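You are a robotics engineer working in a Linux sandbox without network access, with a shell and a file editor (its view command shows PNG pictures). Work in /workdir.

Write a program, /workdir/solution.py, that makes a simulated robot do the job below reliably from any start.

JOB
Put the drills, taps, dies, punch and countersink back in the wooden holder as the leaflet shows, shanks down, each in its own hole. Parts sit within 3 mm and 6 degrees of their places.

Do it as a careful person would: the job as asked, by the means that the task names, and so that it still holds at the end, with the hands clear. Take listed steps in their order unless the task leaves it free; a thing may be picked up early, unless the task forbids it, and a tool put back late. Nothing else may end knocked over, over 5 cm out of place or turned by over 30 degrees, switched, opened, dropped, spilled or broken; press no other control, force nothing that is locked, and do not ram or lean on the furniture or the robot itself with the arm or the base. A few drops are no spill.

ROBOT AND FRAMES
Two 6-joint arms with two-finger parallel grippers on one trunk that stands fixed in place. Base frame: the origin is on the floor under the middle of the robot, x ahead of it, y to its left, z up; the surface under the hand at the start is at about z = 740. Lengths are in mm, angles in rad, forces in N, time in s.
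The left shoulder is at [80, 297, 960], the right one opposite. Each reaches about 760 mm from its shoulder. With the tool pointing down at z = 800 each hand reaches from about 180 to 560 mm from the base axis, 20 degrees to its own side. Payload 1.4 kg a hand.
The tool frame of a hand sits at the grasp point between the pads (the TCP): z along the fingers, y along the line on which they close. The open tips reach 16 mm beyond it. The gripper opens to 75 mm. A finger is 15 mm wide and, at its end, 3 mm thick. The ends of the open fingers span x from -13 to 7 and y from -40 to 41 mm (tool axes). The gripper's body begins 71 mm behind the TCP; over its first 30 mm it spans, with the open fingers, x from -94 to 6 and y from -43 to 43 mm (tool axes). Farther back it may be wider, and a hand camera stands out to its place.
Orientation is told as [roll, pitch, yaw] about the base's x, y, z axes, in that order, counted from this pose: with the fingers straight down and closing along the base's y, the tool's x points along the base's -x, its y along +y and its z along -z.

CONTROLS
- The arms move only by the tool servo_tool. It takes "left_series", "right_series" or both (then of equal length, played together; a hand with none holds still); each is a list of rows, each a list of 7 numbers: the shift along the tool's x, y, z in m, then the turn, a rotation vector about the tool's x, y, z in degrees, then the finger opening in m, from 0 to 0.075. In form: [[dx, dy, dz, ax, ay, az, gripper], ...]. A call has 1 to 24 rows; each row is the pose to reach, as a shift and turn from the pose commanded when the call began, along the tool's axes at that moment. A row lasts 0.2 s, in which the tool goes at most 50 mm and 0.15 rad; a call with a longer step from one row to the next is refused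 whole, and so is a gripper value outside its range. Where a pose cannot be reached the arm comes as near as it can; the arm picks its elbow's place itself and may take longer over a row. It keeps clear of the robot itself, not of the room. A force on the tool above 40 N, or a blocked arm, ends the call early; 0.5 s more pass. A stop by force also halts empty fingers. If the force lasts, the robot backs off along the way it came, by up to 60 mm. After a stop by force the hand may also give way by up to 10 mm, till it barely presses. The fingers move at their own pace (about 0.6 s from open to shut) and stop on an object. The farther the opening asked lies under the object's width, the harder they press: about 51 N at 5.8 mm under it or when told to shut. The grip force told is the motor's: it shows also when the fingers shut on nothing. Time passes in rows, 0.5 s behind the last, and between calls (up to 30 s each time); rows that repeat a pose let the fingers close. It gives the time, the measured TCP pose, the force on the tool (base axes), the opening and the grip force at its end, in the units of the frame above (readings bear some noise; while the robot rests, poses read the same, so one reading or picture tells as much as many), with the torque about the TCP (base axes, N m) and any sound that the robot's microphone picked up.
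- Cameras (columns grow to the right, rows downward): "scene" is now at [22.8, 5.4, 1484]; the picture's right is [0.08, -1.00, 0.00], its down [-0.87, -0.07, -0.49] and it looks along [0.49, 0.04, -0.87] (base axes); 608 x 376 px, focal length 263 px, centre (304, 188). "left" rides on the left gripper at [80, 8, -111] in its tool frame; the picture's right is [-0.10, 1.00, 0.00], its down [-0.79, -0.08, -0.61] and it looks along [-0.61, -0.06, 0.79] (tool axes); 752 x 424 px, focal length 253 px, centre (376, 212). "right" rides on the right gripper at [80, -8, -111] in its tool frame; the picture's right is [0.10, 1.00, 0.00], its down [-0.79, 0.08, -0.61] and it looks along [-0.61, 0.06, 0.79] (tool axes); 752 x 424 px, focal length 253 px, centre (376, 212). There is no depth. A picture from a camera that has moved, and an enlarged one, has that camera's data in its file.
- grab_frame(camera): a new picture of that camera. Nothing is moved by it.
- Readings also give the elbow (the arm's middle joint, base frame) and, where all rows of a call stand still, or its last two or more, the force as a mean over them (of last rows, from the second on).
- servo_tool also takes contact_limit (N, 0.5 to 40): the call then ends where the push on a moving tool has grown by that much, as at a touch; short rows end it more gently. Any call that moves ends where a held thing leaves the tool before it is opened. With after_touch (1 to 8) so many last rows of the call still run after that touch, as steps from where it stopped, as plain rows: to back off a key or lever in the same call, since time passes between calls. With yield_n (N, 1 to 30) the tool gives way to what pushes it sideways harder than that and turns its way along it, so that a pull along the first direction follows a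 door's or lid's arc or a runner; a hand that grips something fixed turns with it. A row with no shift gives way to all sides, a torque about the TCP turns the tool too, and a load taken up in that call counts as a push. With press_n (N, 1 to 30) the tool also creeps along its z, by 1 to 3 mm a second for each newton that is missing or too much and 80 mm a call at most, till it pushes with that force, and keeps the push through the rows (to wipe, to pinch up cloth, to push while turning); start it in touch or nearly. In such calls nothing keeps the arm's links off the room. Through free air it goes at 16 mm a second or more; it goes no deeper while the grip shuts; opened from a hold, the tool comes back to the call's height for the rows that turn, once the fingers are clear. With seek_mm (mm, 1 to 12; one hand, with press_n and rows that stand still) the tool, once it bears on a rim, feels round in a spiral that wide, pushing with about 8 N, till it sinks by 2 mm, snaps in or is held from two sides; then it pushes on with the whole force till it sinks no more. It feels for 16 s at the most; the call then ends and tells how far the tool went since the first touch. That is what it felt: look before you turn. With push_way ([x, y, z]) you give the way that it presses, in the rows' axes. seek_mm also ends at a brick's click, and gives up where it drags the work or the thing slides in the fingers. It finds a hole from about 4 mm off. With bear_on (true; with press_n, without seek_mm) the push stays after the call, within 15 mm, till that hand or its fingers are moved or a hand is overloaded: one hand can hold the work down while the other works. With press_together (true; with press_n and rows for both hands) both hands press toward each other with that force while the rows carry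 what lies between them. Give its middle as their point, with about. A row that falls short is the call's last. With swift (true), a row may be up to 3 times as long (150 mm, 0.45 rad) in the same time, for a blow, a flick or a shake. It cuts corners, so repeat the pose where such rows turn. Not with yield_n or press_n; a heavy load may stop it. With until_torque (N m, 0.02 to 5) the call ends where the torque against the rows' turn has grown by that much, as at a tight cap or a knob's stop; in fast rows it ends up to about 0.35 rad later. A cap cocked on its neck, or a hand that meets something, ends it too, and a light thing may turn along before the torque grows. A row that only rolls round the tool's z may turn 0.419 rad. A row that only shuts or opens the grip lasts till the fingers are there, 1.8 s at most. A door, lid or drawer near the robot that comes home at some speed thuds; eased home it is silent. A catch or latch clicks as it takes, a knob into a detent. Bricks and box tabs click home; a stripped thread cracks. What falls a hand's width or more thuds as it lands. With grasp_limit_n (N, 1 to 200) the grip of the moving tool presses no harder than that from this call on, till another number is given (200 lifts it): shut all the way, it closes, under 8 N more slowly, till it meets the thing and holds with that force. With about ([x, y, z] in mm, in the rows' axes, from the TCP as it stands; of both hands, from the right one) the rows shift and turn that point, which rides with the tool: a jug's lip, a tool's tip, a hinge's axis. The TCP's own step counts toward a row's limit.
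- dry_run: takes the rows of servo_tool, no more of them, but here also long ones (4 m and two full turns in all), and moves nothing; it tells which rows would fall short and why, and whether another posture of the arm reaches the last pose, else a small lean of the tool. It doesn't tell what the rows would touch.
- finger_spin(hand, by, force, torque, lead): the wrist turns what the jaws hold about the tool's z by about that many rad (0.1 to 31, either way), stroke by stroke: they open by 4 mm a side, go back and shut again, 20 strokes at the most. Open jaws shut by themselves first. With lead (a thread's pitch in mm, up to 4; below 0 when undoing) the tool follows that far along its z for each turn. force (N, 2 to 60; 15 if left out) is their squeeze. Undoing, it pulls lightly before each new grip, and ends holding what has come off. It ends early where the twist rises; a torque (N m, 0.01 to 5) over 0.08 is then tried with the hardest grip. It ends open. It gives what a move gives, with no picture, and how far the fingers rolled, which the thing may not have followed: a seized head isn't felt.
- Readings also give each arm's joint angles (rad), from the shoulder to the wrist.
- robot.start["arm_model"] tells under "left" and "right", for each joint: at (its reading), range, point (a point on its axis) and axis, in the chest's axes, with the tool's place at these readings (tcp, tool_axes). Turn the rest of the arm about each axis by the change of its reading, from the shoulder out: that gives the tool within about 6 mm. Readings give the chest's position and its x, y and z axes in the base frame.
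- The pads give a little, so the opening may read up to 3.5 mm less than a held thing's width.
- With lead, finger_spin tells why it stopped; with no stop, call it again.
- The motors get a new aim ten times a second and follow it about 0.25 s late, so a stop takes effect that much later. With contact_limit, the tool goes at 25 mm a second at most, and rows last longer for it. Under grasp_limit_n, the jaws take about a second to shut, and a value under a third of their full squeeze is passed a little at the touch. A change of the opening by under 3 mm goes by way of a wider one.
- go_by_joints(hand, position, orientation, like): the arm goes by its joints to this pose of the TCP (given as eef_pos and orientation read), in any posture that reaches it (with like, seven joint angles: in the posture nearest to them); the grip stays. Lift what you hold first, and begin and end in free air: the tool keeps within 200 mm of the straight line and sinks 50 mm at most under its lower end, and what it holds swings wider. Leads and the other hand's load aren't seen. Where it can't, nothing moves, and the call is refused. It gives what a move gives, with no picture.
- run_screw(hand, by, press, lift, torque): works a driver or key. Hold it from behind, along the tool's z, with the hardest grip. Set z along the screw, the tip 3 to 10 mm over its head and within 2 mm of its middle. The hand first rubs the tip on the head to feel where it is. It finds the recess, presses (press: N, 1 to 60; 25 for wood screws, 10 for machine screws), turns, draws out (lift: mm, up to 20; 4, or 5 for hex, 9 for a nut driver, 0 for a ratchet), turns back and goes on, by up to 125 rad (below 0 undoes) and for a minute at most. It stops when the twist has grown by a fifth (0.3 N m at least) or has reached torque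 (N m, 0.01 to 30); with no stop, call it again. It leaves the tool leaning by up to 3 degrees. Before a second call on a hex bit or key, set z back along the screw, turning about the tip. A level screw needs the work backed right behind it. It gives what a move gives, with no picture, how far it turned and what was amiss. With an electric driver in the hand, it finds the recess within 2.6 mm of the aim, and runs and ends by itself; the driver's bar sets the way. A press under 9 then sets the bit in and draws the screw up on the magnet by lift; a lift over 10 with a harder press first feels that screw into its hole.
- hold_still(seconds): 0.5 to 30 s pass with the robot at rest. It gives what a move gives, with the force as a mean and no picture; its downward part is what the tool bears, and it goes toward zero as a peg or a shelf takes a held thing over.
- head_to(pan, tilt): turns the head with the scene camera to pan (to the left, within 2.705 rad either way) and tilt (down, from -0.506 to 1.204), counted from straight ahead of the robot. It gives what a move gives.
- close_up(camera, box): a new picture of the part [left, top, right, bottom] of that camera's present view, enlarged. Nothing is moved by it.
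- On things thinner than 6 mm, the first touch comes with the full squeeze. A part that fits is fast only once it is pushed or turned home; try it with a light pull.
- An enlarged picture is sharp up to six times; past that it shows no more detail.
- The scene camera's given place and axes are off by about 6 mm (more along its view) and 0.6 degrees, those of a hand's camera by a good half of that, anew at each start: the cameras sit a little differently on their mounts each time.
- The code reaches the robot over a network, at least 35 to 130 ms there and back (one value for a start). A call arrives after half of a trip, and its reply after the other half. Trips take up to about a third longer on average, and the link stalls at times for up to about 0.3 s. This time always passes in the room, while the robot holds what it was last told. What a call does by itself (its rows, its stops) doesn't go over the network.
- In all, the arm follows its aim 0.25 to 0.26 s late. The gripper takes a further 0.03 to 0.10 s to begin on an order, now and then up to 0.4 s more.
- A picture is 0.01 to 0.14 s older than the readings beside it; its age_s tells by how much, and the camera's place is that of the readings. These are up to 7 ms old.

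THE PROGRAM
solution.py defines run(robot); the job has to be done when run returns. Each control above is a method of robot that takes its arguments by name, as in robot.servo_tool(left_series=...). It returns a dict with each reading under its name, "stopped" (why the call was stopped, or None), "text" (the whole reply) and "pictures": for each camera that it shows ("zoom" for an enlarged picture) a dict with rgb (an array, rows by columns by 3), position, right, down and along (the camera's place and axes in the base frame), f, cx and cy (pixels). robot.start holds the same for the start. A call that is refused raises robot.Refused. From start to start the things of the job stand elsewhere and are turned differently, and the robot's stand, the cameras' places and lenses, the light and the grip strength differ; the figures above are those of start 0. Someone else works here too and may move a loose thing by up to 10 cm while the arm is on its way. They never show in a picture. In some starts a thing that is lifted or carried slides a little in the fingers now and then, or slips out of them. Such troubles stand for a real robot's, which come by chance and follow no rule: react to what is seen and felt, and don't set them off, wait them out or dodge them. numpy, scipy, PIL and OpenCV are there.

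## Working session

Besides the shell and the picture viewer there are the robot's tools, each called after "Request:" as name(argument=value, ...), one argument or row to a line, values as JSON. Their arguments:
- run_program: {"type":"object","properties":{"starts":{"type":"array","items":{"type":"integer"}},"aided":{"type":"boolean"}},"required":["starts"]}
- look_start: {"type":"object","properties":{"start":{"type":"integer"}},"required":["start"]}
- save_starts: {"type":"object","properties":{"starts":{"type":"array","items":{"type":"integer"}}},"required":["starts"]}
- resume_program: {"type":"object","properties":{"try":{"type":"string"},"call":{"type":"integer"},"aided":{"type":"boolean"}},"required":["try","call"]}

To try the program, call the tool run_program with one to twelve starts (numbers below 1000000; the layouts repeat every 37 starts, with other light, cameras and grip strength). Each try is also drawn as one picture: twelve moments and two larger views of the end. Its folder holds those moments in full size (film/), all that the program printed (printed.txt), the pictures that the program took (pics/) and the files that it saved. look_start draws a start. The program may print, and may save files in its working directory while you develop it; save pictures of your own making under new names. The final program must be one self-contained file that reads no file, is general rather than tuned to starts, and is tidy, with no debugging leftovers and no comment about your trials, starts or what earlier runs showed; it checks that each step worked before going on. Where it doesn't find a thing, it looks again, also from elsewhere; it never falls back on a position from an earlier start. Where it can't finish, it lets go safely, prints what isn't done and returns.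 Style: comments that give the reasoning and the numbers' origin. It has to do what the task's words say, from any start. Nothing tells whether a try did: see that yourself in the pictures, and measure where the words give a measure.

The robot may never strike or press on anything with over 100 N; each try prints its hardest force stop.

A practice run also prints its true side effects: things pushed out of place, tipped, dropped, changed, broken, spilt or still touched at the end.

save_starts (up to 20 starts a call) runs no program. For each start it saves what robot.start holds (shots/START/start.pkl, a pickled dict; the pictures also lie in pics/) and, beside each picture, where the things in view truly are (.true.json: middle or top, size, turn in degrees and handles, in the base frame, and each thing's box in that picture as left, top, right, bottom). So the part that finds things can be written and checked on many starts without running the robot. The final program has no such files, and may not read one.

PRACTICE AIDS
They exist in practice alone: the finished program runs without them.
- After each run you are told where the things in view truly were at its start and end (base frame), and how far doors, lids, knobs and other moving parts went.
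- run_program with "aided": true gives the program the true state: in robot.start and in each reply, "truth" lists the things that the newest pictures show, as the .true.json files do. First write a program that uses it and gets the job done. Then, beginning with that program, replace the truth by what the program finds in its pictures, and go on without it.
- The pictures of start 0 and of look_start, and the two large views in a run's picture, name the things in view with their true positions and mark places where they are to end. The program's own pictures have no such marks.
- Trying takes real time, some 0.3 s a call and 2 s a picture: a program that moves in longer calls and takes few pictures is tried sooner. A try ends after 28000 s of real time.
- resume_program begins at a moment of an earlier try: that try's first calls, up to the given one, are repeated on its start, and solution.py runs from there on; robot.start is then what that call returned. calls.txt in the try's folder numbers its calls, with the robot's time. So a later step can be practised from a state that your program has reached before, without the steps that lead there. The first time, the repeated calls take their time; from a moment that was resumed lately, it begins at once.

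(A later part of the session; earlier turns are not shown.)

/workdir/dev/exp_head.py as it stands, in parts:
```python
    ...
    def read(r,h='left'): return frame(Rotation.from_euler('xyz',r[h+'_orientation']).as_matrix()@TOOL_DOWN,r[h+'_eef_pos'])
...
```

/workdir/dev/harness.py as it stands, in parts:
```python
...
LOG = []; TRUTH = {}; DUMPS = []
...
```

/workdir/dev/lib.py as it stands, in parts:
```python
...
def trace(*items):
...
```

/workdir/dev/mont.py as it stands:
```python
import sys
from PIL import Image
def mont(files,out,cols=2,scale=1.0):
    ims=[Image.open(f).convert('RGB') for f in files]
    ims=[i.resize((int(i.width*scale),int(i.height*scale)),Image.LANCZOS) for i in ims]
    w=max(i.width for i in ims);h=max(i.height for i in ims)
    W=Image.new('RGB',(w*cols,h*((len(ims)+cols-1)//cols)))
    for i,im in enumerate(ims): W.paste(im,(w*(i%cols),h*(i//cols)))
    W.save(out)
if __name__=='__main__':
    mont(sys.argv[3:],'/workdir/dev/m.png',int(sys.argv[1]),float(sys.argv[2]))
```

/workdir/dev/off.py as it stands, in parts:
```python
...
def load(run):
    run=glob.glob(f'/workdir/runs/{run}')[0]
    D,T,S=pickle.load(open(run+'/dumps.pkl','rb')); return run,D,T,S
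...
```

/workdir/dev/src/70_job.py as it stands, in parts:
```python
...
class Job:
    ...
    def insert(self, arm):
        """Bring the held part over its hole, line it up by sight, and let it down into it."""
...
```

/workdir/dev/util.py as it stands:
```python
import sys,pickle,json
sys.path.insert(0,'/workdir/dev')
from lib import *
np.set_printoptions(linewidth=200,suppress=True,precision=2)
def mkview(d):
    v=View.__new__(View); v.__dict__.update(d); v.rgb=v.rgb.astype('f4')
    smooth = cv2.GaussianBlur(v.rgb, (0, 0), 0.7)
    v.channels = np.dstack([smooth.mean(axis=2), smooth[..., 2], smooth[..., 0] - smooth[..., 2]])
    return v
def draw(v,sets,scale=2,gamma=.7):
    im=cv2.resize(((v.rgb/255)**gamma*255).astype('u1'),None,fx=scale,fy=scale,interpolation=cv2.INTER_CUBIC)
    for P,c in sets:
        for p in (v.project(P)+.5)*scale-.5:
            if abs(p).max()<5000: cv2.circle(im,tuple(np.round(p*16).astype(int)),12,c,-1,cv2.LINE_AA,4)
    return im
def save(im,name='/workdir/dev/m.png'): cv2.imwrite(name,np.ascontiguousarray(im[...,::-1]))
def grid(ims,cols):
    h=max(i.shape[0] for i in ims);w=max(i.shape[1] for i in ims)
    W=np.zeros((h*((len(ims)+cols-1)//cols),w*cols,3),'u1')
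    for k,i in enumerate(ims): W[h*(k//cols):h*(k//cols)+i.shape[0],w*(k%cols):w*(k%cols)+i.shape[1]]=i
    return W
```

```bash
cd /workdir/dev; cat src/60_moves.py
```

```text
# ---------------------------------------------------------------------------------------
# Planning: how to hold a part, from where to look, and by which way to go
# ---------------------------------------------------------------------------------------

PINCH = np.array([1.5, 0.0, 12.5])      # a part's axis runs through here, between the tips
FINGER_END = np.array([(6.0, 0.0, 16.0), (-6.0, 0.0, 16.0)])    # the two corners of a tip
PICK_ROOM, RELEASE_ROOM = 15.0, 8.0     # how much wider than the part the fingers open
ARMS_APART = 25.0
FULL_SCORE = 17.0


def grip_heights(part):
    """How high over the part's foot the fingers may end, each with its cost: over the holder when
    it is home, and on the part's thickest stretch. A low die is only started into its pocket. The
    countersink is held by its head, by less of it where it stands right against the holder."""
    if part.kind == "die":
        return [(min(0.36 * part.length, 6.0), 0)]
    if part.kind == "countersink":
        return [(31, 0), (35.5, 6)]
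    highest = {"drill": part.length - 24, "tap": part.length - 18, "punch": 48}[part.kind]
    return [(height, 0) for height in np.unique([min(highest, part.depth + 14), highest])[::-1]]


def grip_height(hold):
    """How high over the foot of a part, held at `hold`, the fingers end."""
    return carry(inverse(hold), FINGER_END)[:, 2].min()


def nominal_hold(lean, height, pinch=PINCH, beyond=None):
    """The pose in the tool's frame of a part that stands upright when the hand has that lean.
    Its axis runs through `pinch`, unless the tips are to reach `beyond` it."""
    axes, way = hand_axes(0, lean), np.sign(lean)
    ends = FINGER_END @ axes.T
    ahead = (axes @ pinch)[0] if beyond is None else way * ((way * ends[:, 0]).max() - beyond)
    return inverse(frame(axes, (-ahead, 0, height - ends[:, 2].min())))


def holds_for(part, start, goal):
    """The holds to be tried for taking the part from one pose to another, each with its cost."""
    if not lies(start):
        # At 30 degrees the hand's camera sees the foot well and the body clears the pegs.
        leans, pinches = (30, 40, 20, 50, 55, 10, 57, 60, 0, 63, 66), [(PINCH, 0)]
        if part.kind == "die":
            # Only a corner of each tip meets a die, and shoots it forward if that is behind its
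            # middle, so they reach 3 mm farther where there is room. Past 40 degrees the camera
            # would see the pocket edge on, so such a hold only serves to bring the die nearer.
            pinches = [(PINCH - (0, 0, 3), 0), (PINCH, 6)]
            leans = [lean for lean in leans if lean <= 40 or goal is None or goal[2, 3] < BENCH_Z + 5]
        return [(abs(lean - 30) / 10 + cost + extra, nominal_hold(lean, height, pinch))
                for (pinch, extra), (height, cost), lean in product(pinches, grip_heights(part), leans)]
    # Between lying and upright the hand turns by 90 degrees, and it can lean by 33 one way and by
    # 60 the other before its body or its camera meets the bench. To lay a peg down again, any
    # lean will do. A low grip is near a long drill's centre of mass.
    leans = (90, -90, 110, -110, 70, -70, 130, -130, 145, -145) if goal is None or lies(goal) else (57, 49)
    heights = sorted(height for height, cost in grip_heights(part) if not cost) + [20, 2]
    heights += [part.length - 10] * (part.kind in ("drill", "tap"))
    return [(abs(abs(lean) - abs(leans[0])) / 15 + rank, nominal_hold(lean, height, beyond=min(part.radius_at(height + 9), 7)))
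            for lean in leans for rank, height in enumerate(heights)]


def centred(hold):
    """The hold once the closing jaws have drawn the part into their middle plane."""
    grip = grip_height(hold) + 4
    along = unit(hold[:3, 2] * [1, 0, 1])
    return frame(turn(np.cross(hold[:3, 2], along)) @ hold[:3, :3], carry(hold, grip * UP) * [1, 0, 1] - grip * along)


def holding(hold, pose):
    """The tool's pose that puts a part, held at `hold`, along the z of `pose`, with the jaws
    closing along its y."""
    along = hold[:3, 2]
    forward = unit(np.cross((0, 1, 0), along))
    axes = pose[:3, :3] @ [forward, np.cross(along, forward), along]
    return frame(axes, pose[:3, 3] - axes @ hold[:3, 3])


class Obstacles:
    """The things as they stand now, but for some. Slim parts count as points against the
    gripper's solids, and the large things as solids against its skin."""

    def __init__(self, bench, but=(), home=()):
        """The parts `home` count as put back, and so does one that has gone missing, as it may
        have fallen into its hole."""
        self.large = [(inverse(thing.pose), thing.solids) for thing in bench.things() if not isinstance(thing, Part)]
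        skins = [part.skin + bench.home_of(part) if part in home or part.pose is None else carry(part.pose, part.skin)
                 for part in bench.parts if part not in but and (part.place or part.last is not None)]
        self.points = np.vstack([np.zeros((0, 3)), *skins])

    def clearance(self, arm, pose, angles, opening, enough, laden=False):
        """The least distance of the arm from them (with its load if laden), up to `enough`."""
        bodies = [(pose, gripper_solids(round(opening)), gripper_skin(round(opening)))]
        if laden and arm.load:
            bodies.append((pose @ arm.hold, arm.load.solids, arm.load.skin))
        links = arm.balls(angles)[0][2:LINK_BALLS]
        least = min(arm.off_trunk(angles, opening, enough), cdist(links, self.points).min(initial=np.inf) - LINK_RADIUS)
        for back, solids in self.large:
            for solid in solids:
                least = min(least, solid.clearance(carry(back, links), LINK_RADIUS + enough) - LINK_RADIUS)
        for body, own_solids, skin in bodies:
            for solids, points in [(own_solids, carry(inverse(body), self.points)),
                                   *((solids, carry(back @ body, skin)) for back, solids in self.large)]:
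                least = min(least, *(solid.clearance(points, enough) for solid in solids))
        return least

    def off_fingers(self, pose, gap, enough):
        """The least distance of the slim parts from the fingers alone, up to `enough`."""
        points = carry(inverse(pose), self.points)
        return min(solid.clearance(points, enough) for solid in gripper_solids(round(gap))[:10])


class Planner:
    def __init__(self, bench):
        self.bench = bench
        # After a setback the costs of the grips are shuffled by so much, so that others get a turn.
        self.whim, self.chance = 0.0, np.random.default_rng(0)

    def other(self, arm):
        return next(other for other in self.bench.arms if other is not arm)

    def apart(self, arm, angles, others=None):
        """The distance of the arm at these angles from the other one, in any of its postures."""
        other = self.other(arm)
        centres, radii = arm.balls(angles)
        balls = [other.balls(posture) for posture in others or [other.angles]]
        return min((cdist(centres, far) - radii[:, None] - far_radii).min() for far, far_radii in balls)

    # --- grips ---

    def stance(self, arm, part, hold, rest, opening, obstacles):
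        """How the arm can best put the part on the axis of the pose `rest` or take it from there,
        going straight down and up. Gives a score, which is negative if it cannot, and that pose
        spun for holding()."""
        foot = rest[:3, 3]
        # A hold that is only planned will come out a little otherwise, so it has to leave more room.
        least_room, least_clear = (0.0, 1.0) if arm.load is part and hold is arm.hold else (0.03, 2.5)
        if lies(rest):
            level = facing(foot[None], rest[:3, 2], foot - np.sign(hold[0, 2]) * UP)[0]
            spins, dislike = steps(30, 15), 0.2
        else:
            level = facing(foot[None], rest[:3, 2], arm.base)[0]
            spins, dislike = steps(70, 10), 0.05
        best = (-1.0, level)
        for spin in sorted(spins, key=abs):
            spun = level @ flat_frame(0, 0, 0, np.radians(spin))
            lowest = holding(hold, spun)
            # At a die or a lying peg the lower tip is meant to come down on the surface.
            spared = 6 + opening / 2 * abs(lowest[2, 1]) if part.kind == "die" or lies(rest) else 0
            ceiling = score = FULL_SCORE - dislike * abs(spin)
            angles = None
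            for lift in (spared, 25, 70):
                if score <= best[0]:
                    break
                pose = shifted(lowest, lift * UP)
                angles, room = arm.angles_for(pose, angles)
                clear = obstacles.clearance(arm, pose, angles, opening, 9) if room > least_room else 0
                # No other part may stand between the fingers when they shut.
                clear = min(clear, obstacles.off_fingers(pose, 2 * part.shank, 9))
                # Room of 9 mm and 0.2 rad is all that the errors of a move can use up.
                score = min(score, ceiling - 9 + clear - 20 * max(0.2 - room, 0) if clear > least_clear else -1)
                if any(solid.hides((pose @ arm.mount)[:3, 3], foot[None], 8)[0] for solid in arm.trunk):
                    score = min(score, 0.5)
            if score > best[0]:
                best = (score, spun)
        return best

    def grip(self, part, start, goal, home=(), least=-30.0):
        """The best arm, pose of its tool and opening to take the part from the pose `start` to `goal`
        (or just up), with the parts `home` put back. None if there is none that scores over `least`."""
        obstacles, width = Obstacles(self.bench, [part], home), 2 * part.radius
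        best = (least, None)
        arms = sorted(self.bench.arms, key=lambda arm: norm(start[:3, 3] - arm.base))
        for room, arm in product((PICK_ROOM, RELEASE_ROOM), arms):
            # An arm that reaches far across leaves the other one no room to watch.
            crossing = max(0, -start[1, 3] * np.sign(arm.base[1]) - 40) / 30
            for cost, hold in holds_for(part, start, goal):
                cost += crossing + 1.5 * (PICK_ROOM - room) + self.whim * self.chance.random()
                needed = max(best[0] + cost, 0)
                if needed >= FULL_SCORE:
                    continue
                score, spun = self.stance(arm, part, hold, start, width + room, obstacles)
                if score > needed and goal is not None:
                    score = min(score, self.stance(arm, part, hold, goal, width + RELEASE_ROOM, obstacles)[0])
                if score > needed:
                    best = (score - cost, (arm, holding(hold, spun), width + room))
        return best[1]

    def layouts(self, part, like):
        """Poses in which the part can be put on the bench, well clear of its edge and all else,
        lying if it lies in the pose `like`: the nearest to that first."""
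        bench, room = self.bench, part.length / 2 if lies(like) else part.radius
        spots = bench.free_spots(25, max(room + 12, 45), but=part)
        in_front = carry(inverse(bench.holder.pose), spots)[:, 0] < 30
        spots = spots[in_front & bench.surroundings.on_bench(spots, room + 28)]
        for spot in sorted(spots, key=lambda spot: norm(spot - like[:3, 3]))[::2]:
            rests = lying(bench, part, spot[None], np.arange(8) * np.pi / 4) if lies(like) else (spot[None], UP)
            yield from facing(*rests, spot + (-1, 0, 1000))

    def staging(self, part, home=()):
        """A grip that takes the part to a pose on the bench from which it can be put back with
        ease once the parts `home` are, and that pose. None if there is none."""
        goal = frame(None, self.bench.home_of(part))
        if self.grip(part, part.pose, None):
            for rest in self.layouts(part, part.pose):
                grip = self.grip(part, rest, goal, home, least=8) and self.grip(part, part.pose, rest)
                if grip:
                    return grip, rest
        return None

    # --- looking ---

    def viewpoint(self, arm, points, distance, slant, across=None):
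        """A pose from which the arm's camera sees the points, as nearly as can be from that
        distance and that many degrees off the vertical, and not along the heading `across`."""
        target, obstacles = points.mean(axis=0), Obstacles(self.bench)
        options = lattice(distance * np.array([1, 1.2, 1.45]), (15, 30, 45, 55, 65), steps(45, 15))
        costs = options[:, 0] / 80 + np.abs(options[:, 1] - slant) / 15 + np.abs(options[:, 2]) / 25
        for far, slant, swing in options[np.argsort(costs)]:
            heading = arm.heading_to(target) + swing
            eye = target - far * hand_axes(heading, slant)[:, 2]
            axes = hand_axes(heading, slant - 20)       # the fingers begin 28 degrees off the tool's z
            pose = frame(axes, eye - axes @ arm.mount[:3, 3])
            angles, room = arm.angles_for(pose)
            # That high, the fingers also clear the tallest drill if it has not been found yet.
            if (room > 0.1 and pose[2, 3] > BENCH_Z + 140 and self.apart(arm, angles) > ARMS_APART + 15
                    and self.sees(arm, pose, points, across)
                    and obstacles.clearance(arm, pose, angles, 60, 25) >= 25):
                return pose
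        return None

    def sees(self, arm, pose, points, across=None):
        """Whether the arm's camera, with the tool at pose, has the points in clear view. To add
        to a view along the heading `across`, it has to look from the side, and not too steeply."""
        eye = (pose @ arm.mount)[:3, 3]
        sight = points.mean(axis=0) - eye
        x, y, z = unit(sight) @ pose[:3, :3]
        aside = across is None or abs(np.sin(bearing(sight) - np.radians(across))) > 0.6 and sight[2] > -0.8 * norm(sight)
        return (aside and norm(sight) < 470 and 0.15 < -x / z < 0.48 and abs(y / z) < 0.5
                and self.bench.in_sight(eye, points, [arm, self.other(arm).load]).all())

    # --- ways ---

    @staticmethod
    def raised(arm, pose, level):
        """Straight above the pose, as near to that height as the arm reaches."""
        lifts = np.arange(max(level - pose[2, 3], 0), 0, -12)
        return next((higher for higher in (shifted(pose, lift * UP) for lift in lifts)
                     if arm.angles_for(higher)[1] > 0.02), pose)

    def route(self, arm, goal, opening, shy):
        """Corners of a way to goal: straight up, across, and straight down; also the postures
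        along it. It keeps off the other arm if shy. None if there is no way."""
        start, obstacles = arm.pose(), Obstacles(self.bench, [arm.load])
        least = min(ARMS_APART / 2, self.apart(arm, arm.angles) - 8) if shy else -np.inf

        for margin, rise, pull in lattice((16, 8, 3), np.arange(0, 200, 24), (0, 60, -60, 130)):
            level = min(start[2, 3], goal[2, 3]) + rise
            first, last = self.raised(arm, start, level), self.raised(arm, goal, level)
            # The shortest turn may pass a stop of the wrist, so the way is laid out by the joints.
            ends = arm.angles_for(first, arm.angles)[0], arm.angles_for(last)[0]
            corners = [first, *(arm.pose_at(angles) for angles in np.linspace(*ends, 5)[1:-1]), last]
            for corner, height in zip(corners[1:-1], np.linspace(first[2, 3], last[2, 3], 5)[1:]):
                corner[:3, 3] += pull * unit((arm.base - corner[:3, 3]) * [1, 1, 0])
                corner[2, 3] = max(height, level)
            # Straight above a grip or a viewpoint there is no less room than at it.
            legs = [(pose, False) for pose in poses_along([start, first], 40)]
            legs += [(pose, True) for pose in (first, *poses_along(corners, 16))]
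            legs += [(pose, False) for pose in poses_along([last, goal], 40)]
            postures = [arm.angles]
            for pose, across in legs:
                angles, room = arm.angles_for(pose, postures[-1])
                if (room < 0 or self.apart(arm, angles) < least
                        or across and obstacles.clearance(arm, pose, angles, opening, margin, True) < margin):
                    break
                postures.append(angles)
            else:
                return corners, postures
        return None

    def try_travel(self, arm, goal, opening=None, onward=(), shy=False):
        """Take the tool to goal; False if there is no way. Unless this arm is shy, an idle other
        arm makes way, also for the poses `onward`."""
        opening = arm.opening if opening is None else opening
        widest, shy = max(opening, arm.gap), shy or self.other(arm).load is not None
        route = self.route(arm, goal, widest, shy)
        if route and not shy:
            postures = route[1] + [arm.angles_for(pose, route[1][-1])[0] for pose in onward]
            if min(self.apart(arm, angles) for angles in postures) < ARMS_APART:
                self.make_way(self.other(arm), postures)
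                route = self.route(arm, goal, widest, shy=True)
        if route:
            self.follow(arm, route[0], goal, opening)
        return bool(route)

    def travel(self, arm, goal, opening=None, onward=()):
        if not self.try_travel(arm, goal, opening, onward):
            raise Setback("there is no free way")

    def follow(self, arm, corners, goal, opening):
        """Each leg is a move of its own, so that no corner is cut."""
        if corners[0][2, 3] - arm.pose()[2, 3] > 3:
            self.move(arm, corners[0])
        self.move(arm, *corners[1:], opening=opening)
        if corners[-1][2, 3] - goal[2, 3] > 3:
            self.move(arm, goal)

    def make_way(self, arm, postures=None):
        """Draw the arm back to its own side, clear of the other arm, or of those postures of it."""
        obstacles = Obstacles(self.bench)
        for height, reach, swing in lattice((220, 170), (270, 220), (-15, 5, 25, 50)):
            heading = swing * np.sign(arm.base[1])
            spot = arm.base + turn([0, 0, np.radians(heading)]) @ (reach, 0, 0)
            goal = frame(hand_axes(heading, 5), (*spot[:2], BENCH_Z + height))
            angles, room = arm.angles_for(goal)
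            if (room > 0 and self.apart(arm, angles, postures) > ARMS_APART + 10
                    and obstacles.clearance(arm, goal, angles, arm.gap, 16) >= 16):
                route = self.route(arm, goal, arm.gap, shy=True)
                if route:
                    return self.follow(arm, route[0], goal, arm.opening)

    @staticmethod
    def move(arm, *targets, **options):
        if not arm.move(*targets, **options):
            raise Setback(f"the {arm.side} arm was stopped: {arm.stopped}")
```

```bash
cd /workdir/dev; cat src/40_arm.py; cat harness.py; cat src/05_trace.py; cat build.sh
```

```text
# ---------------------------------------------------------------------------------------
# An arm: its kinematics, the error of its readings, and moves that allow for its friction
# ---------------------------------------------------------------------------------------

JOINTS = [0, 1, 3, 4, 5, 6]     # the third of the seven listed joints is a dummy
# How far each joint trails its aim when it has been moving (rad), from slow ramps up and down.
# The shoulder's share grows with its load, so it is given per 500 mm of reach.
TRAIL = np.array([0.0045, 0.018, 0.008, 0.006, 0.008, 0.009])
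ROW_MM, ROW_RAD = 32.0, 0.10    # under the limits of a row, with room for the trail
# The readings are off by some degrees in the joints, and the holder's place, from which all
# else is counted, by a centimetre or two.
FIRST_SPREAD = np.diag([0.03, 0.02, 0.02, 0.04, 0.04, 0.03, 15, 15, 5]) ** 2
# What the arm keeps clear of, as dry_run tells it, in the chest's axes: a box and the shoulders.
TRUNK = [block((-300, 162), (-420, 420), (-500, -90)),
         *([(58 + 62 * np.cos(a), y + 62 * np.sin(a), z) for a in np.arange(12) * np.pi / 6 for z in (-200, 120)]
           for y in (-298, 298))]
LINK_BALLS, LINK_RADIUS = 14, 48.0
GRIPPER_BALLS = np.array([(10, 0, 30, 30), (0, 0, -10, 45), (-45, 0, -65, 70), (-47, 0, -130, 45),
                          (-90, 0, -160, 55), (30, 0, -125, 20), (85, 0, -125, 30)], float)


class Setback(Exception):
    """A step did not work out; what is known of the things has been brought up to date."""


class Arm:
    """The true pose is taken as that of the read joint angles plus six offsets, and a shift of
    the arm's base. These nine errors are a Kalman state which every picture corrects."""

    def __init__(self, robot, side):
        self.robot, self.side = robot, side
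        start = robot.start
        model = start["arm_model"][side]
        chest = frame(np.array(start["chest axes"]).T, start["chest position"])
        self.home = np.array(model["at"])[JOINTS]
        self.limits = np.array(model["range"])[JOINTS]
        self.limits[2, 0] = 0.4         # a straighter elbow adds no reach and steers badly
        self.points = carry(chest, np.array(model["point"])[JOINTS])
        self.axes = unit(np.array(model["axis"])[JOINTS] @ chest[:3, :3].T)
        self.tool = chest @ frame(Rotation.from_matrix(np.array(model["tool_axes"]).T).as_matrix(),
                                  model["tcp"])
        self.base = self.points[0]
        self.trunk = [Solid(carry(chest, corners)) for corners in TRUNK]
        self.error, self.spread = np.zeros(9), FIRST_SPREAD.copy()
        self.angles = self.home.copy()
        self.take(start)
        self.aim = self.angles.copy()   # joint angles of the commanded pose
        self.opening = self.gap
        self.mount = self.told_mount = inverse(self.told) @ View(start["pictures"][side]).camera
        self.mount_share = 0.0
        self.bumps = 0                  # how often it has been stopped by force
        self.load = self.hold = None    # the part in the fingers, and its pose in the tool's frame

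    def forward(self, angles):
        """The tool's pose, and each joint's axis and a point on it."""
        axes, origin = np.eye(3), np.zeros(3)
        ways, pivots = np.empty((6, 3)), np.empty((6, 3))
        for i, angle in enumerate(angles - self.home):
            ways[i], pivots[i] = axes @ self.axes[i], axes @ self.points[i] + origin
            axes = axes @ turn(self.axes[i] * angle)
            origin = pivots[i] - axes @ self.points[i]
        return frame(axes, origin) @ self.tool, ways, pivots

    def backward(self, pose, guess):
        """Joint angles for a pose by damped Newton steps, and whether they reach it."""
        angles, scale = np.array(guess, float), np.array([1, 1, 1, 250, 250, 250])
        for _ in range(20):
            now, ways, pivots = self.forward(angles)
            miss = np.r_[pose[:3, 3] - now[:3, 3],
                         cv2.Rodrigues(pose[:3, :3] @ now[:3, :3].T)[0][:, 0]] * scale
            if norm(miss) < 0.02:
                return angles, True
            slopes = np.vstack([np.cross(ways, now[:3, 3] - pivots).T, ways.T]) * scale[:, None]
            step = np.linalg.solve(slopes.T @ slopes + 4 * np.eye(6), slopes.T @ miss)
            angles += step * min(1, 0.5 / np.abs(step).max())
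            angles[2] = max(angles[2], 0.25)        # keeps the elbow up
        return angles, False

    def heading_to(self, point):
        """The direction from the arm's base to a point, in degrees."""
        return np.degrees(bearing(point - self.base))

    def angles_for(self, pose, guess=None):
        """The readings at which the tool truly is at pose, and the room left to the joints'
        ends (rad; negative if it cannot be reached)."""
        if guess is None:
            swing = np.radians(self.heading_to(pose[:3, 3]) - self.heading_to(self.tool[:3, 3]))
            guess = np.array([self.home[0] + self.axes[0, 2] * swing, 0.7, 1.2, 1.0, np.pi / 2, 0.0])
        angles, reached = self.backward(shifted(pose, -self.error[6:]), guess + self.error[:6])
        angles -= self.error[:6]
        room = min((angles - self.limits[:, 0]).min(), (self.limits[:, 1] - angles).min())
        return angles, room if reached else -1.0

    def pose(self, error=None):
        """Where the tool truly is."""
        error = self.error if error is None else error
        return shifted(self.forward(self.angles + error[:6])[0], error[6:])

    def pose_at(self, angles):
        """Where the tool truly is at these readings."""
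        return shifted(self.forward(angles + self.error[:6])[0], self.error[6:])

    def balls(self, angles):
        """Centres and radii of balls that hold the arm: its links first, then the gripper."""
        pose, _, pivots = self.forward(angles + self.error[:6])
        links = [np.linspace(pivots[i], pivots[i + 1], LINK_BALLS // 2) for i in (1, 2)]
        centres = np.vstack([*links, carry(pose, GRIPPER_BALLS[:, :3])]) + self.error[6:]
        return centres, np.r_[np.full(LINK_BALLS, LINK_RADIUS), GRIPPER_BALLS[:, 3]]

    def off_trunk(self, angles, opening, enough):
        """The gripper's distance from the trunk, which the robot judges by its readings."""
        skin = carry(self.forward(angles)[0], gripper_skin(round(opening)))
        return min(solid.clearance(skin, enough) for solid in self.trunk)

    def doubt_at(self, point):
        """The covariance of where a fixed point seems to be from this hand."""
        _, ways, pivots = self.forward(self.angles)
        slopes = np.c_[np.cross(ways, point - pivots).T, np.eye(3)]
        return slopes @ self.spread @ slopes.T

    def camera(self, error=None):
        return self.pose(error) @ self.mount

    def note(self, told, guess):
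        """Note a reading of the pose, which tells the joint angles finer than they are read."""
        angles = self.backward(told, guess)[0]
        # The offsets drift with posture and load, and backlash shifts them at each reversal.
        moved = np.abs(angles - self.angles)
        drift = 0.003 * min(1.0, moved.max() / 0.01) + 0.01 * np.minimum(moved, 1.0)
        self.spread[:6, :6] += np.diag(drift ** 2)
        self.told, self.angles = told, angles

    def take(self, reply):
        side = self.side
        axes = Rotation.from_euler("xyz", reply[side + "_orientation"]).as_matrix() @ TOOL_DOWN
        self.note(frame(axes, reply[side + "_eef_pos"]), np.array(reply[side + "_joint angles"])[JOINTS])
        self.gap = reply[side + "_finger_gap"]
        self.force = np.array(reply[side + "_force"])
        self.stopped = reply["stopped"] or ("out of reach" if "out of reach" in reply["text"] else None)

    def trail(self):
        reach = norm((self.told[:3, 3] - self.base)[:2])
        return TRAIL * [1, np.clip(reach / 500, 0.5, 1.3), 1, 1, 1, 1]

    def play(self, aims, opening=None, **options):
        """Send joint aims as rows of servo_tool."""
        self.opening = self.opening if opening is None else opening
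        begin = inverse(self.forward(self.aim)[0])
        moves = [begin @ self.forward(aim)[0] for aim in aims]
        rows = [[*(move[:3, 3] / 1000).tolist(), *np.degrees(turn_vector(move[:3, :3])).tolist(),
                 float(np.clip(self.opening, 0, 75)) / 1000] for move in moves]
        try:
            self.take(self.robot.servo_tool(**{self.side + "_series": rows}, **options))
        except self.robot.Refused as refusal:
            raise Setback(f"a move of the {self.side} arm was refused: {refusal}") from refusal
        self.aim = aims[-1].copy()
        self.bumps += any(word in (self.stopped or "") for word in ("force", "block"))

    def move(self, *targets, opening=None, row_mm=ROW_MM, touching=False, **options):
        """Take the tool on straight lines through the true poses `targets`. Each joint is aimed
        ahead by its trail, in the direction in which it is going. False if it was stopped."""
        trail = self.trail()
        lead = np.clip(self.aim - self.angles, -trail, trail)
        angles, turning_point, aims = self.angles, self.angles.copy(), []
        going = np.zeros(6)
        for pose in poses_along([self.pose(), *targets], row_mm):
            angles = self.angles_for(pose, angles)[0]
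            change = angles - turning_point
            moves = np.abs(change) > 0.0015         # less than that is lost in stick and slip
            going = np.where(moves, np.sign(change), going)
            turning_point = np.where(moves, angles, turning_point)
            aims.append(angles + np.where(going != 0, going * trail, lead))
        # A step is longer where a joint turns back, or where the command lay beyond what it pushed.
        aims = [between for last, aim in zip([self.aim, *aims], aims) for between in np.linspace(
            last, aim, 1 + len(poses_along([self.forward(last)[0], self.forward(aim)[0]], 42, 0.13)))[1:]]
        for first in range(0, len(aims), 24):
            self.play(aims[first:first + 24], opening, **options)
            if self.stopped:
                self.aim = self.angles.copy()
                return False
        if not touching:
            # The commanded pose cannot be read. In free air a joint that has moved lies about
            # its trail behind it, which keeps the estimate from wandering.
            self.aim += 0.6 * np.abs(going) * (self.angles + going * trail - self.aim)
            self.aim = np.clip(self.aim, self.angles - 1.8 * trail, self.angles + 1.8 * trail)
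        return True

    def grip(self, opening, rows=2, **options):
        self.play([self.aim] * rows, opening, **options)

    def picture(self, at=None, zoom=1):
        """A view from this hand's camera, enlarged round the point `at`, placed as well as known."""
        if zoom == 1:
            view = View(self.robot.grab_frame(camera=self.side)["pictures"][self.side])
        else:
            whole = View(self.robot.start["pictures"][self.side])
            size = np.round(whole.size / zoom)
            corner = np.clip(np.round(whole.project(at, self.camera()) - size / 2), 0, whole.size - size)
            box = [int(value) for value in (*corner, *(corner + size))]
            view = View(self.robot.close_up(camera=self.side, box=box)["pictures"]["zoom"])
        self.note(view.camera @ inverse(self.told_mount), self.angles)      # it may have crept
        view.camera = self.camera()
        return view

    def find_fingers(self):
        """Correct the camera's place on the hand by where it shows the open fingers' ends,
        unless they have shown well before."""
        if self.mount_share > 0.75:
            return
        view = self.picture(carry(self.pose(), (0, 0, 16)), 4)
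        told = self.told_mount
        view.camera, edges = told, finger_edges(self.gap)
        shifts = lattice(steps(11, 1), steps(11, 1), steps(18, 2)) @ told[:3, :3].T
        guess = shifts[np.argmax(scan(view, edges, flat_frames(shifts, 0), 1.0))]
        shift, _, shares = fit_edges([(view, edges)], lambda shift: [shifted(told, -shift)], np.zeros(3),
                                     np.eye(3) / 5 ** 2, 2, [shifted(told, -guess)])
        trace("fingers", self.side, shift, shares)
        if shares[0] > max(0.5, self.mount_share):
            self.mount, self.mount_share = shifted(self.told_mount, -shift), shares[0]


def poses_along(corners, row_mm, row_rad=ROW_RAD):
    """Poses on the straight lines from the first of the corners through the others."""
    poses = []
    for start, end in zip(corners, corners[1:]):
        step = offset(start, end)
        count = int(np.ceil(max(norm(step[:3]) / row_mm, norm(step[3:]) / row_rad, 1)))
        poses += [nudged(start, step * i / count) for i in range(1, count + 1)]
    return poses




# ---- dev harness ----
import sys, copy, pickle, time, traceback, json
_run = run
class Counted:
    def __init__(s, r): s.r = r; s.n = 0; s.start = r.start; s.Refused = r.Refused; s.clock = 0
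    def __getattr__(s, name):
        f = getattr(s.r, name)
        def g(*a, **k):
            s.n += 1; out = f(*a, **k); s.clock = out.get('clock', s.clock)
            if 'truth' in out and name in ('grab_frame','close_up'): TRUTH[s.n] = out['truth']
            if out.get('stopped'): trace('STOPPED', s.n, out['stopped'])
            t = out.get('text', '')
            for l in t.splitlines():
                if any(w in l.lower() for w in ('sound', 'thud', 'click', 'short', 'heard')): trace('TEXT', s.n, l[:200])
            return out
        return g
LOG = []; TRUTH = {}; DUMPS = []
def snap(b):
    return dict(things={getattr(t,'name',type(t).__name__):(t.pose, getattr(t,'place',None), t.spread) for t in (b.holder,b.rack,b.leaflet,*b.parts)},
                arms=[dict({k:v for k,v in vars(a).items() if k in ('angles','error','spread','gap','opening','mount','hold','aim','told','mount_share')}, load=a.load and a.load.name) for a in b.arms])
def run(robot):
    R = Counted(robot); t0 = time.time(); pickle.dump(dict(robot.start), open('start.pkl', 'wb'))
    _trace = globals()['trace']
    globals()['trace'] = lambda *a: _trace(f'#{R.n}', *a)
    _pic, _meas = Arm.picture, Bench.measure
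    def pic(self, *a, **k):
        v = _pic(self, *a, **k); v.n = R.n; return v
    def meas(self, views, thing, *a, **k):
      out = _meas(self, views, thing, *a, **k)
      for view in views:
        e = self.visible(view, thing, out[0])
        LOG.append((getattr(view, 'n', -1), view.camera, getattr(thing, 'name', 'rack'), out[0], min(out[2]), carry(out[0], e.points).astype('f4')))
      return out
    Arm.picture, Bench.measure = pic, meas
    _vol = Job.views_of_load
    def vol(self, arm, lookers):
        views = _vol(self, arm, lookers)
        DUMPS.append((sys._getframe(1).f_code.co_name, arm.side, [(v.n, v.camera) for v in views], copy.deepcopy(snap(self.bench))))
        return views
    Job.views_of_load = vol
    _ex = Bench.examine
    def ex(self, arm, view, part, rough, level):
        if level < 4: DUMPS.append(('examine', arm.side, [(view.n, view.camera)], copy.deepcopy(snap(self)), part.name))
        self.seen = rough
        out = _ex(self, arm, view, part, rough, level)
        LOG.append((view.n, view.camera, part.name, self.seen, out[0], carry(self.seen, self.visible(view, part, self.seen).points).astype('f4')))
        return out
    Bench.examine = ex
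    G = globals(); _rf, _lr = G['refine'], G['likely_rests']
    def rf(bench, views, part, pose):
        out = _rf(bench, views, part, pose)
        DUMPS.append(('refine', None, [(v.n, v.camera) for v in views], copy.deepcopy(snap(bench)), part.name, pose, out))
        for view in views: LOG.append((view.n, view.camera, part.name, out[1], out[0], carry(out[1], bench.visible(view, part, out[1]).points).astype('f4')))
        return out
    def lr(bench, views, part, centre):
        DUMPS.append(('stray', None, [(v.n, v.camera) for v in views], copy.deepcopy(snap(bench)), part.name, centre))
        return _lr(bench, views, part, centre)
    G['refine'], G['likely_rests'] = rf, lr
    _init = Job.__init__; J = []
    def init(self, r): _init(self, r); J.append(self)
    Job.__init__ = init
    try: _run(R)
    except BaseException as e:
        TRACE.append(traceback.format_exc()); print('EXC', repr(e)[:150])
    finally:
        open('trace.txt', 'w').write('\n'.join(TRACE) + '\n')
        b = J[0].bench
        pickle.dump((LOG, b.holder.pose), open('log.pkl', 'wb'))
        pickle.dump((DUMPS, TRUTH, snap(b)), open('dumps.pkl', 'wb'))
        print('calls', R.n, 'clock', round(R.clock), 'real', round(time.time() - t0), 'seated', sum(p.place == 'seat' for p in b.parts), 'setbacks', sum('SETBACK' in l for l in TRACE), 'lost', sum('LOST' in l for l in TRACE))
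TRACE = []


def trace(*items):
    import numpy

    def show(item):
        if isinstance(item, (list, tuple)):
            return "[" + " ".join(show(i) for i in item) + "]"
        if isinstance(item, numpy.ndarray):
            return show(item.tolist())
        return f"{item:.2f}".rstrip("0").rstrip(".") if isinstance(item, (float, numpy.floating)) else str(item)
    TRACE.append(" ".join(show(i) for i in items))


#!/bin/bash
cd /workdir; cat dev/src/*.py > dev/lib.py; cp dev/lib.py solution.py
[ -n "$1" ] && cat "$1" >> solution.py
python3 -m py_compile solution.py
```

```bash
cd /workdir/dev; python3 tt.py 029_start50 18 50 "14 mm drill" | cut -c1-220; sed -n 25,40p ../runs/029_start50/calls.txt | cut -c1-250
```

```text
   true@18 [-128.1  109.6   58. ] tilt 0 yaw 145
#18 examine M16 die [21.66 -252.86 0] [-0 0 0.01] [0.29 0.33]
#18 examine M12 die [20.82 -259.66 0] [0.01 -0.07 0.06] [0.28 0.36]
#18 likely 0.43 [-87 31 0]
#19 likely 0.35 [-90 -107 0]
#20 examine M16 die [-88.69 -107.84 0] [0 -0 0.01] [0.05 0.56]
#20 examine M12 die [-73 -106.29 0] [0.08 -0.04 -0.03] [0.2 0.34]
#20 likely 0.34 [-90 -56 0]
#21 examine M16 die [-87.92 -57.85 0] [0.01 -0.01 -0.01] [0.02 0.57]
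#21 examine M12 die [-73.02 -53.75 0] [0.07 -0.03 -0.04] [0.16 0.35]
#21 leaflet 1.08 [103 -88 0]
#21 likely 0.73 [-129 -401 0]
#22 examine M16 die [-128.6 -403.03 -0] [0.31 0.15 -0.79] [0.79 1]
#22 examine M12 die [-128.99 -398.06 0] [-0.07 -0.01 0.15] [0.22 1]
#22 likely 0.54 [-183 -275 0]
#23 examine M12 die [-186 -275.71 -0] [0.15 0.17 -0.7] [0.9 0.72]
#23 grip countersink [left 20 35]
#23 grip M16 die [right 30 60]
#23 grip M12 die [right 30 53]
#23 grip M10 die [right 30 45]
#23 grip M8 die [right 30 40]
#23 grip 14 mm drill [left 30 29]
#29 pick miss [0.74 1.24 -0.16]
#30 gap 14 mm drill 12.9
#34 STOPPED 34 stopped in row 6 (left hand): the force on the tool passed its limit at 40 N (the readings are from after the stop)
#34 SETBACK the left arm was stopped: stopped in row 6 (left hand): the force on the tool passed its limit at 40 N (the readings a
   true@38 [  35.  -157.3  108. ] tilt 1 yaw 127
#42 load [0.46 0.27] [-9.29 10.51 -0.7] [5.98 5.47]
#42 SETBACK the 14 mm drill cannot be made out in the fingers
   true@47 [ -49.9 -280.3   79. ] tilt 1 yaw 111
   true@49 [ -49.9 -286.3   53. ] tilt 0 yaw 111
#49 set down 14 mm drill [2.55 -1.24 -1.45]
25 17.8 s grab_frame
26 17.9 s close_up
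27 18.8 s servo_tool
28 20.1 s servo_tool
29 20.4 s close_up
30 22.0 s servo_tool
31 23.4 s servo_tool
32 25.7 s servo_tool
33 28.9 s servo_tool
34 30.9 s servo_tool
35 32.1 s servo_tool
36 33.0 s servo_tool
37 34.4 s servo_tool
38 34.5 s grab_frame
39 37.6 s servo_tool
40 37.7 s grab_frame
```

```bash
cd /workdir/runs/029_start50; ls; ls film pics | head -40; cat ../../dev/tt.py; cat ../../dev/off.py; cat printed.txt | head -20
```

```text
calls.txt
dumps.pkl
film
film.png
log.pkl
pics
printed.txt
solution.py
start.pkl
trace.txt
film:
00_0s.png
01_23s.png
02_48s.png
03_83s.png
04_107s.png
05_134s.png
06_167s.png
07_209s.png
08_258s.png
09_359s.png
10_443s.png
11_540s.png

pics:
000_left.json
000_left.png
000_right.json
000_right.png
000_scene.json
000_scene.png
002_zoom.json
002_zoom.png
004_zoom.json
004_zoom.png
005_left.json
005_left.png
006_right.json
006_right.png
007_scene.json
007_scene.png
008_zoom.json
008_zoom.png
010_zoom.json
010_zoom.png
011_zoom.json
011_zoom.png
012_zoom.json
012_zoom.png
013_zoom.json
# tt.py RUN FROM TO NAME [skip-regex]: trace with true pose of one part (true holder frame)
from off import *
import re
def true_holder(T,S):
    P={p.name:p for p in make_parts()}; A=[];Bq=[]
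    for name,p in P.items():
        if S['things'][name][1]=='seat' and p.kind!='die':
            t=next((true_of(T,n,name) for n in sorted(T,reverse=True) if true_of(T,n,name)),None)
            if t: A.append(p.seat[:2]); Bq.append(t['centre'][:2])
    A=np.array(A);Bq=np.array(Bq); H=S['things']['Holder'][0]
    if len(A)<3: return H
    a=A-A.mean(0);b=Bq-Bq.mean(0); yaw=np.arctan2((a[:,0]*b[:,1]-a[:,1]*b[:,0]).sum(),(a*b).sum())
    F=flat_frame(0,0,740,yaw); F[:2,3]=Bq.mean(0)-F[:2,:2]@A.mean(0); return F
if __name__=='__main__':
    run,D,T,S=load(sys.argv[1]+'*'); a,b=int(sys.argv[2]),int(sys.argv[3]); name=next(n for n in TN if sys.argv[4] in n)
    skip=sys.argv[5] if len(sys.argv)>5 else 'orient|gold|refine|die [0-9]'
    H=inverse(true_holder(T,S)); last=None; lines={}
    for l in open(run+'/trace.txt'):
        m=re.match(r'#(\d+) ',l)
        if m and not re.search(skip,l): lines.setdefault(int(m[1]),[]).append(l.rstrip()[:130])
    for n in range(a,b+1):
        t=true_of(T,n,name)
        if t:
            c=carry(H,t['centre'])
            if last is None or norm(c-last)>1: print(f'   true@{n}',c.round(1),'tilt',round(t['tilt']),'yaw',round(t['yaw'])); last=c
        for l in lines.get(n,[]): print(l)
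# offline helpers: rebuild a Bench from a dump
from util import *
from ov import getview
import glob
class FakeRobot:
    def __init__(s,start): s.start=start
def load(run):
    run=glob.glob(f'/workdir/runs/{run}')[0]
    D,T,S=pickle.load(open(run+'/dumps.pkl','rb')); return run,D,T,S
_st={}
def bench_of(run,snap):
    s=run+'/start.pkl' if glob.glob(run+'/start.pkl') else f"/workdir/shots/{int(run.split('start')[-1])%37}/start.pkl"
    if s not in _st: _st[s]=Bench(FakeRobot(pickle.load(open(s,'rb'))))
    B=_st[s]; names={getattr(t,'name',type(t).__name__):t for t in (B.holder,B.rack,B.leaflet,*B.parts)}
    for n,(pose,place,spread) in snap['things'].items():
        t=names[n]; t.pose=None if pose is None else pose.copy(); t.spread=spread
        if isinstance(t,Part): t.place=place
    for a,d in zip(B.arms,snap['arms']):
        for k,v in d.items(): setattr(a,k,v.copy() if hasattr(v,'copy') else v)
        a.load=names.get(d['load'])
    B.names=names; B.rack.put(B.rack.pose)
    J=Job.__new__(Job); J.bench=B; J.planner=Planner(B); B.things()
    return B,J
TN=dict(zip(['6.8 mm drill','8.5 mm drill','10.2 mm drill','14 mm drill','M8 tap','M10 tap','M12 tap','M16 tap','M8 die','M10 die','M12 die','M16 die','punch','countersink'],
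  [f'{a} {b}' for b in ('twist drill','thread tap','thread die') for a in ('smallest','small','large','largest')]+['red dot punch','gold countersink']))
def true_of(T,n,name):
    return next((t for t in T.get(n,[]) if t['name']==TN[name]),None)
All the parts are in the holder.
calls 635 clock 540 real 751 seated 14 setbacks 3 lost 0
```

```bash
cd /workdir/runs/029_start50; python3 - <<'E'
import json,numpy as np
for n in ['029_zoom','038_left','040_left','040_right']:
    import os
    f='pics/'+n+'.json'
    if os.path.exists(f): print(n, json.load(open(f)))
E
ls pics | sed -n 40,70p; cd /workdir/dev; python3 - <<'E'
from off import *
run,D,T,S=load('029_start50')
H=S['things']['Holder'][0]; print(H.round(1)); print(S['things']['Rack'][0].round(1))
for n in (29,38):
    print(n)
    for t in T[n]: print('  ',t['name'],np.round(t['centre']),round(t.get('tilt',0)), np.round(t.get('size',[0])))
for d in D[:30]:
    print(d[0],d[1],d[2][0][0], d[4] if len(d)>4 else '')
E
```

```text
020_zoom.png
021_zoom.json
021_zoom.png
022_zoom.json
022_zoom.png
023_zoom.json
023_zoom.png
024_zoom.json
024_zoom.png
027_left.json
027_left.png
028_zoom.json
028_zoom.png
031_zoom.json
031_zoom.png
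043_left.json
043_left.png
045_right.json
045_right.png
046_zoom.json
046_zoom.png
047_zoom.json
047_zoom.png
053_left.json
053_left.png
055_left.json
055_left.png
062_left.json
062_left.png
064_right.json
064_right.png
[[  1.    0.    0.  408.2]
 [  0.    1.    0.   81.3]
 [  0.    0.    1.  740. ]
 [  0.    0.    0.    1. ]]
[[  1.    0.1  -0.  365.9]
 [ -0.1   1.   -0.  162.4]
 [  0.    0.    1.  738.8]
 [  0.    0.    0.    1. ]]
29
   smallest twist drill [401. 140. 782.] 0 [ 7.  7. 74.]
   smallest thread tap [316. 189. 773.] 0 [ 8.  8. 56.]
   small twist drill [313. 147. 784.] 0 [ 8.  8. 79.]
   small thread tap [404. 182. 780.] 0 [10. 10. 70.]
   large twist drill [448. 179. 789.] 0 [10. 10. 89.]
   large thread tap [444. 137. 782.] 0 [12. 12. 75.]
   largest twist drill [272. 193. 798.] 0 [ 14.  14. 107.]
   largest thread tap [357. 144. 785.] 0 [16. 16. 80.]
   red dot punch [360. 186. 789.] 0 [10. 10. 89.]
   gold countersink [266. 258. 767.] 0 [20. 20. 54.]
   smallest thread die [ 423. -205.  744.] 0 [25. 25.  9.]
   small thread die [259. -58. 745.] 0 [30. 30. 11.]
   large thread die [ 214. -191.  747.] 0 [38. 38. 14.]
   largest thread die [ 272. -319.  749.] 0 [45. 45. 18.]
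   white wash rack [358. 165. 752.] 0 [ 80. 216.  25.]
   pin link [ 245. -428.  760.] 0 [58. 26. 39.]
38
   smallest twist drill [400. 140. 782.] 0 [ 7.  7. 74.]
   smallest thread tap [316. 189. 773.] 0 [ 8.  8. 56.]
   small twist drill [313. 147. 784.] 0 [ 8.  8. 79.]
   small thread tap [404. 182. 780.] 0 [10. 10. 70.]
   large twist drill [448. 179. 789.] 0 [10. 10. 89.]
   large thread tap [444. 137. 782.] 0 [12. 12. 75.]
   largest twist drill [435. -74. 848.] 1 [ 14.  14. 107.]
   largest thread tap [357. 144. 785.] 0 [16. 16. 80.]
   red dot punch [360. 186. 789.] 0 [10. 10. 89.]
   gold countersink [266. 258. 767.] 0 [20. 20. 54.]
   smallest thread die [ 423. -205.  744.] 0 [25. 25.  9.]
   small thread die [259. -58. 745.] 0 [30. 30. 11.]
   large thread die [ 214. -191.  747.] 0 [38. 38. 14.]
   largest thread die [ 272. -319.  749.] 0 [45. 45. 18.]
   leaflet [560.  -7. 887.] 0 [420. 121. 295.]
   white wash rack [358. 165. 752.] 0 [ 80. 216.  25.]
gauge left 41 
examine right 59 14 mm drill
examine right 61 14 mm drill
examine right 63 14 mm drill
gauge right 71 
track right 74 
track right 77 
track right 80 
track right 83 
gauge left 111 
track left 114 
track left 117 
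gauge left 144 
track left 147 
track left 150 
track left 153 
track left 156 
track left 159 
gauge left 185 
track left 188 
gauge left 216 
track left 219 
track left 222 
track left 225 
track left 228 
gauge left 253 
track left 256 
track left 259 
track left 262 
gauge left 288 
```

View /workdir/runs/029_start50/film/01_23s.png

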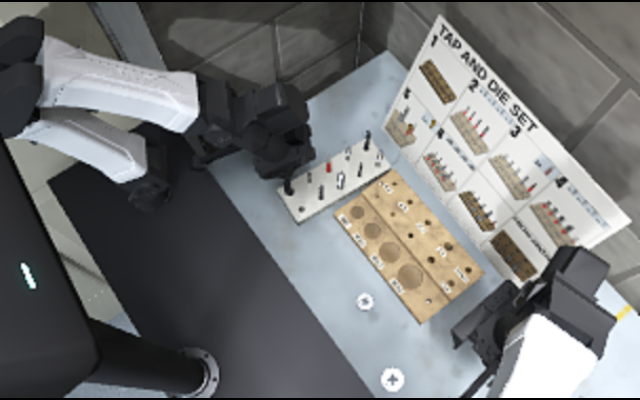

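```bash
cd /workdir/runs/029_start50; python3 - <<'E'
import json,numpy as np
for n in ['024_zoom','027_left','031_zoom','043_left','045_right']:
    d=json.load(open('pics/'+n+'.json')); print(n,{k:(np.round(v,2).tolist() if isinstance(v,list) else v) for k,v in d.items() if k in('position','along')})
E
cd /workdir/dev; python3 mont.py 2 1 ../runs/029_start50/pics/043_left.png ../runs/029_start50/pics/045_right.png ../runs/029_start50/film/02_48s.png
```

```text
024_zoom {'position': [200.3, -239.6, 1072.3], 'along': [0.68, 0.05, -0.73]}
027_left {'position': [158.8, 254.4, 945.8], 'along': [0.81, -0.48, -0.32]}
031_zoom {'position': [155.6, 248.0, 900.3], 'along': [0.82, -0.48, -0.32]}
043_left {'position': [344.2, 11.3, 953.8], 'along': [0.64, -0.7, -0.32]}
045_right {'position': [163.0, -219.6, 933.7], 'along': [0.86, 0.5, -0.1]}
```

View /workdir/dev/m.png

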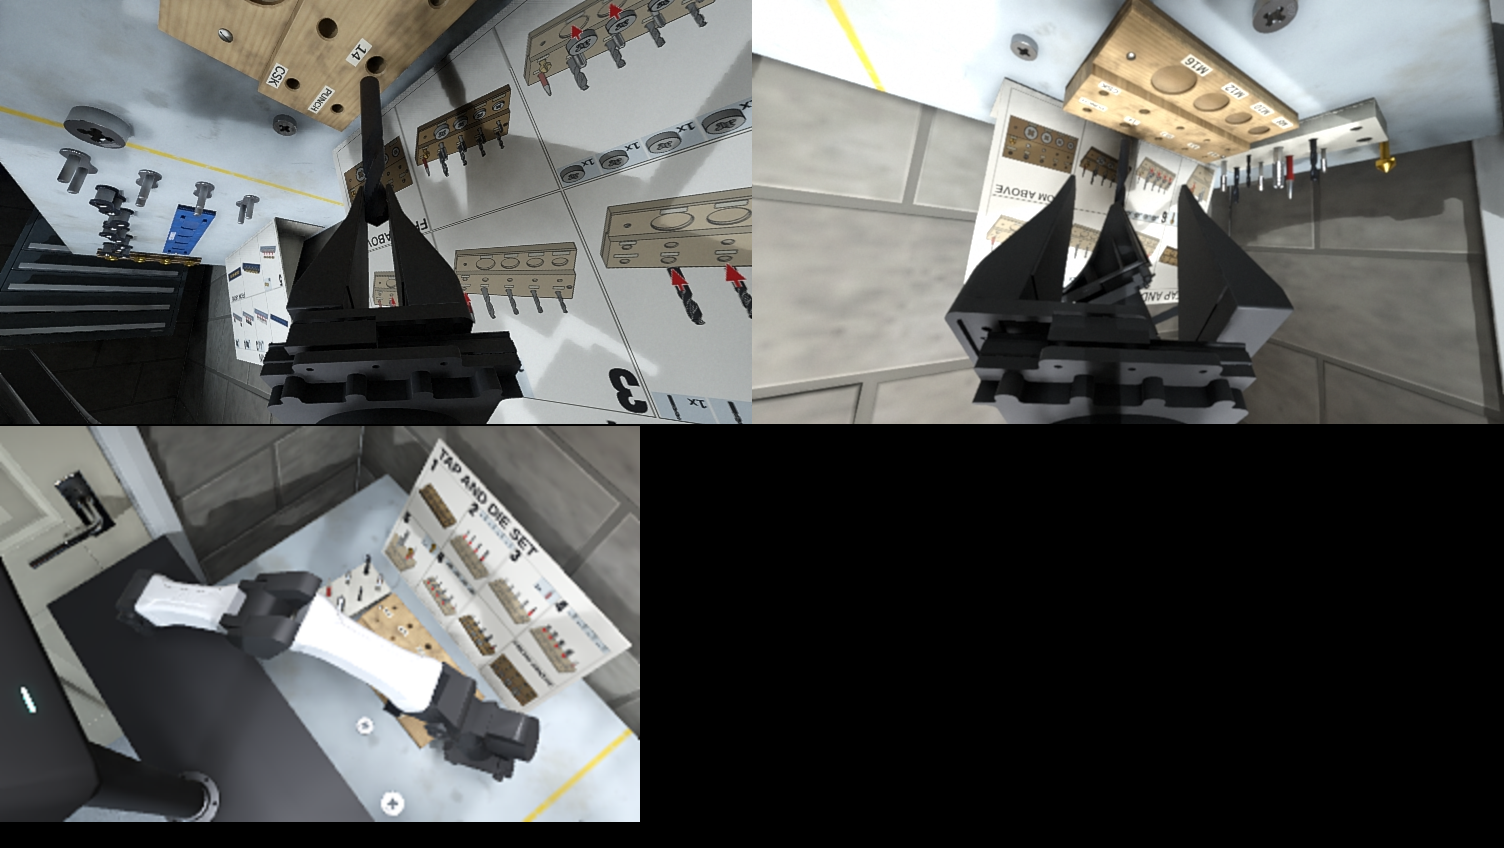

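```bash
cd /workdir/dev; python3 - <<'E'
import sys; sys.path.insert(0,'/workdir/dev')
s=open('harness.py').read()
s=s.replace("""            if out.get('stopped'): trace('STOPPED'""","""            if name == 'servo_tool':
                sd = 'left' if 'left_series' in k else 'right'
                MOVES.append(f"#{s.n} {sd} rows {len(k[sd+'_series'])} pos {np.round(out[sd+'_eef_pos'])} ori {np.round(out[sd+'_orientation'],2)} F {np.round(out[sd+'_force'])} gap {out[sd+'_finger_gap']} elbow {np.round(out[sd+'_elbow'])} q {np.round(out[sd+'_joint angles'],2)} by {sys._getframe(3).f_code.co_name}<{sys._getframe(4).f_code.co_name}")
            if s.n > LIMIT: raise KeyboardInterrupt
            if out.get('stopped'): trace('STOPPED'""")
s=s.replace("LOG = []; TRUTH = {}","LIMIT = 10**6; MOVES = []; LOG = []; TRUTH = {}")
s=s.replace("""        b = J[0].bench
""","""        b = J[0].bench; open('moves.txt', 'w').write('\\n'.join(MOVES) + '\\n')
""")
open('harness.py','w').write(s)
E
(cat harness.py; echo "LIMIT = 45") > /tmp/h.py; ./build.sh /tmp/h.py; cp -r src /tmp/src_ctx8a
```

```text
(no output)
```

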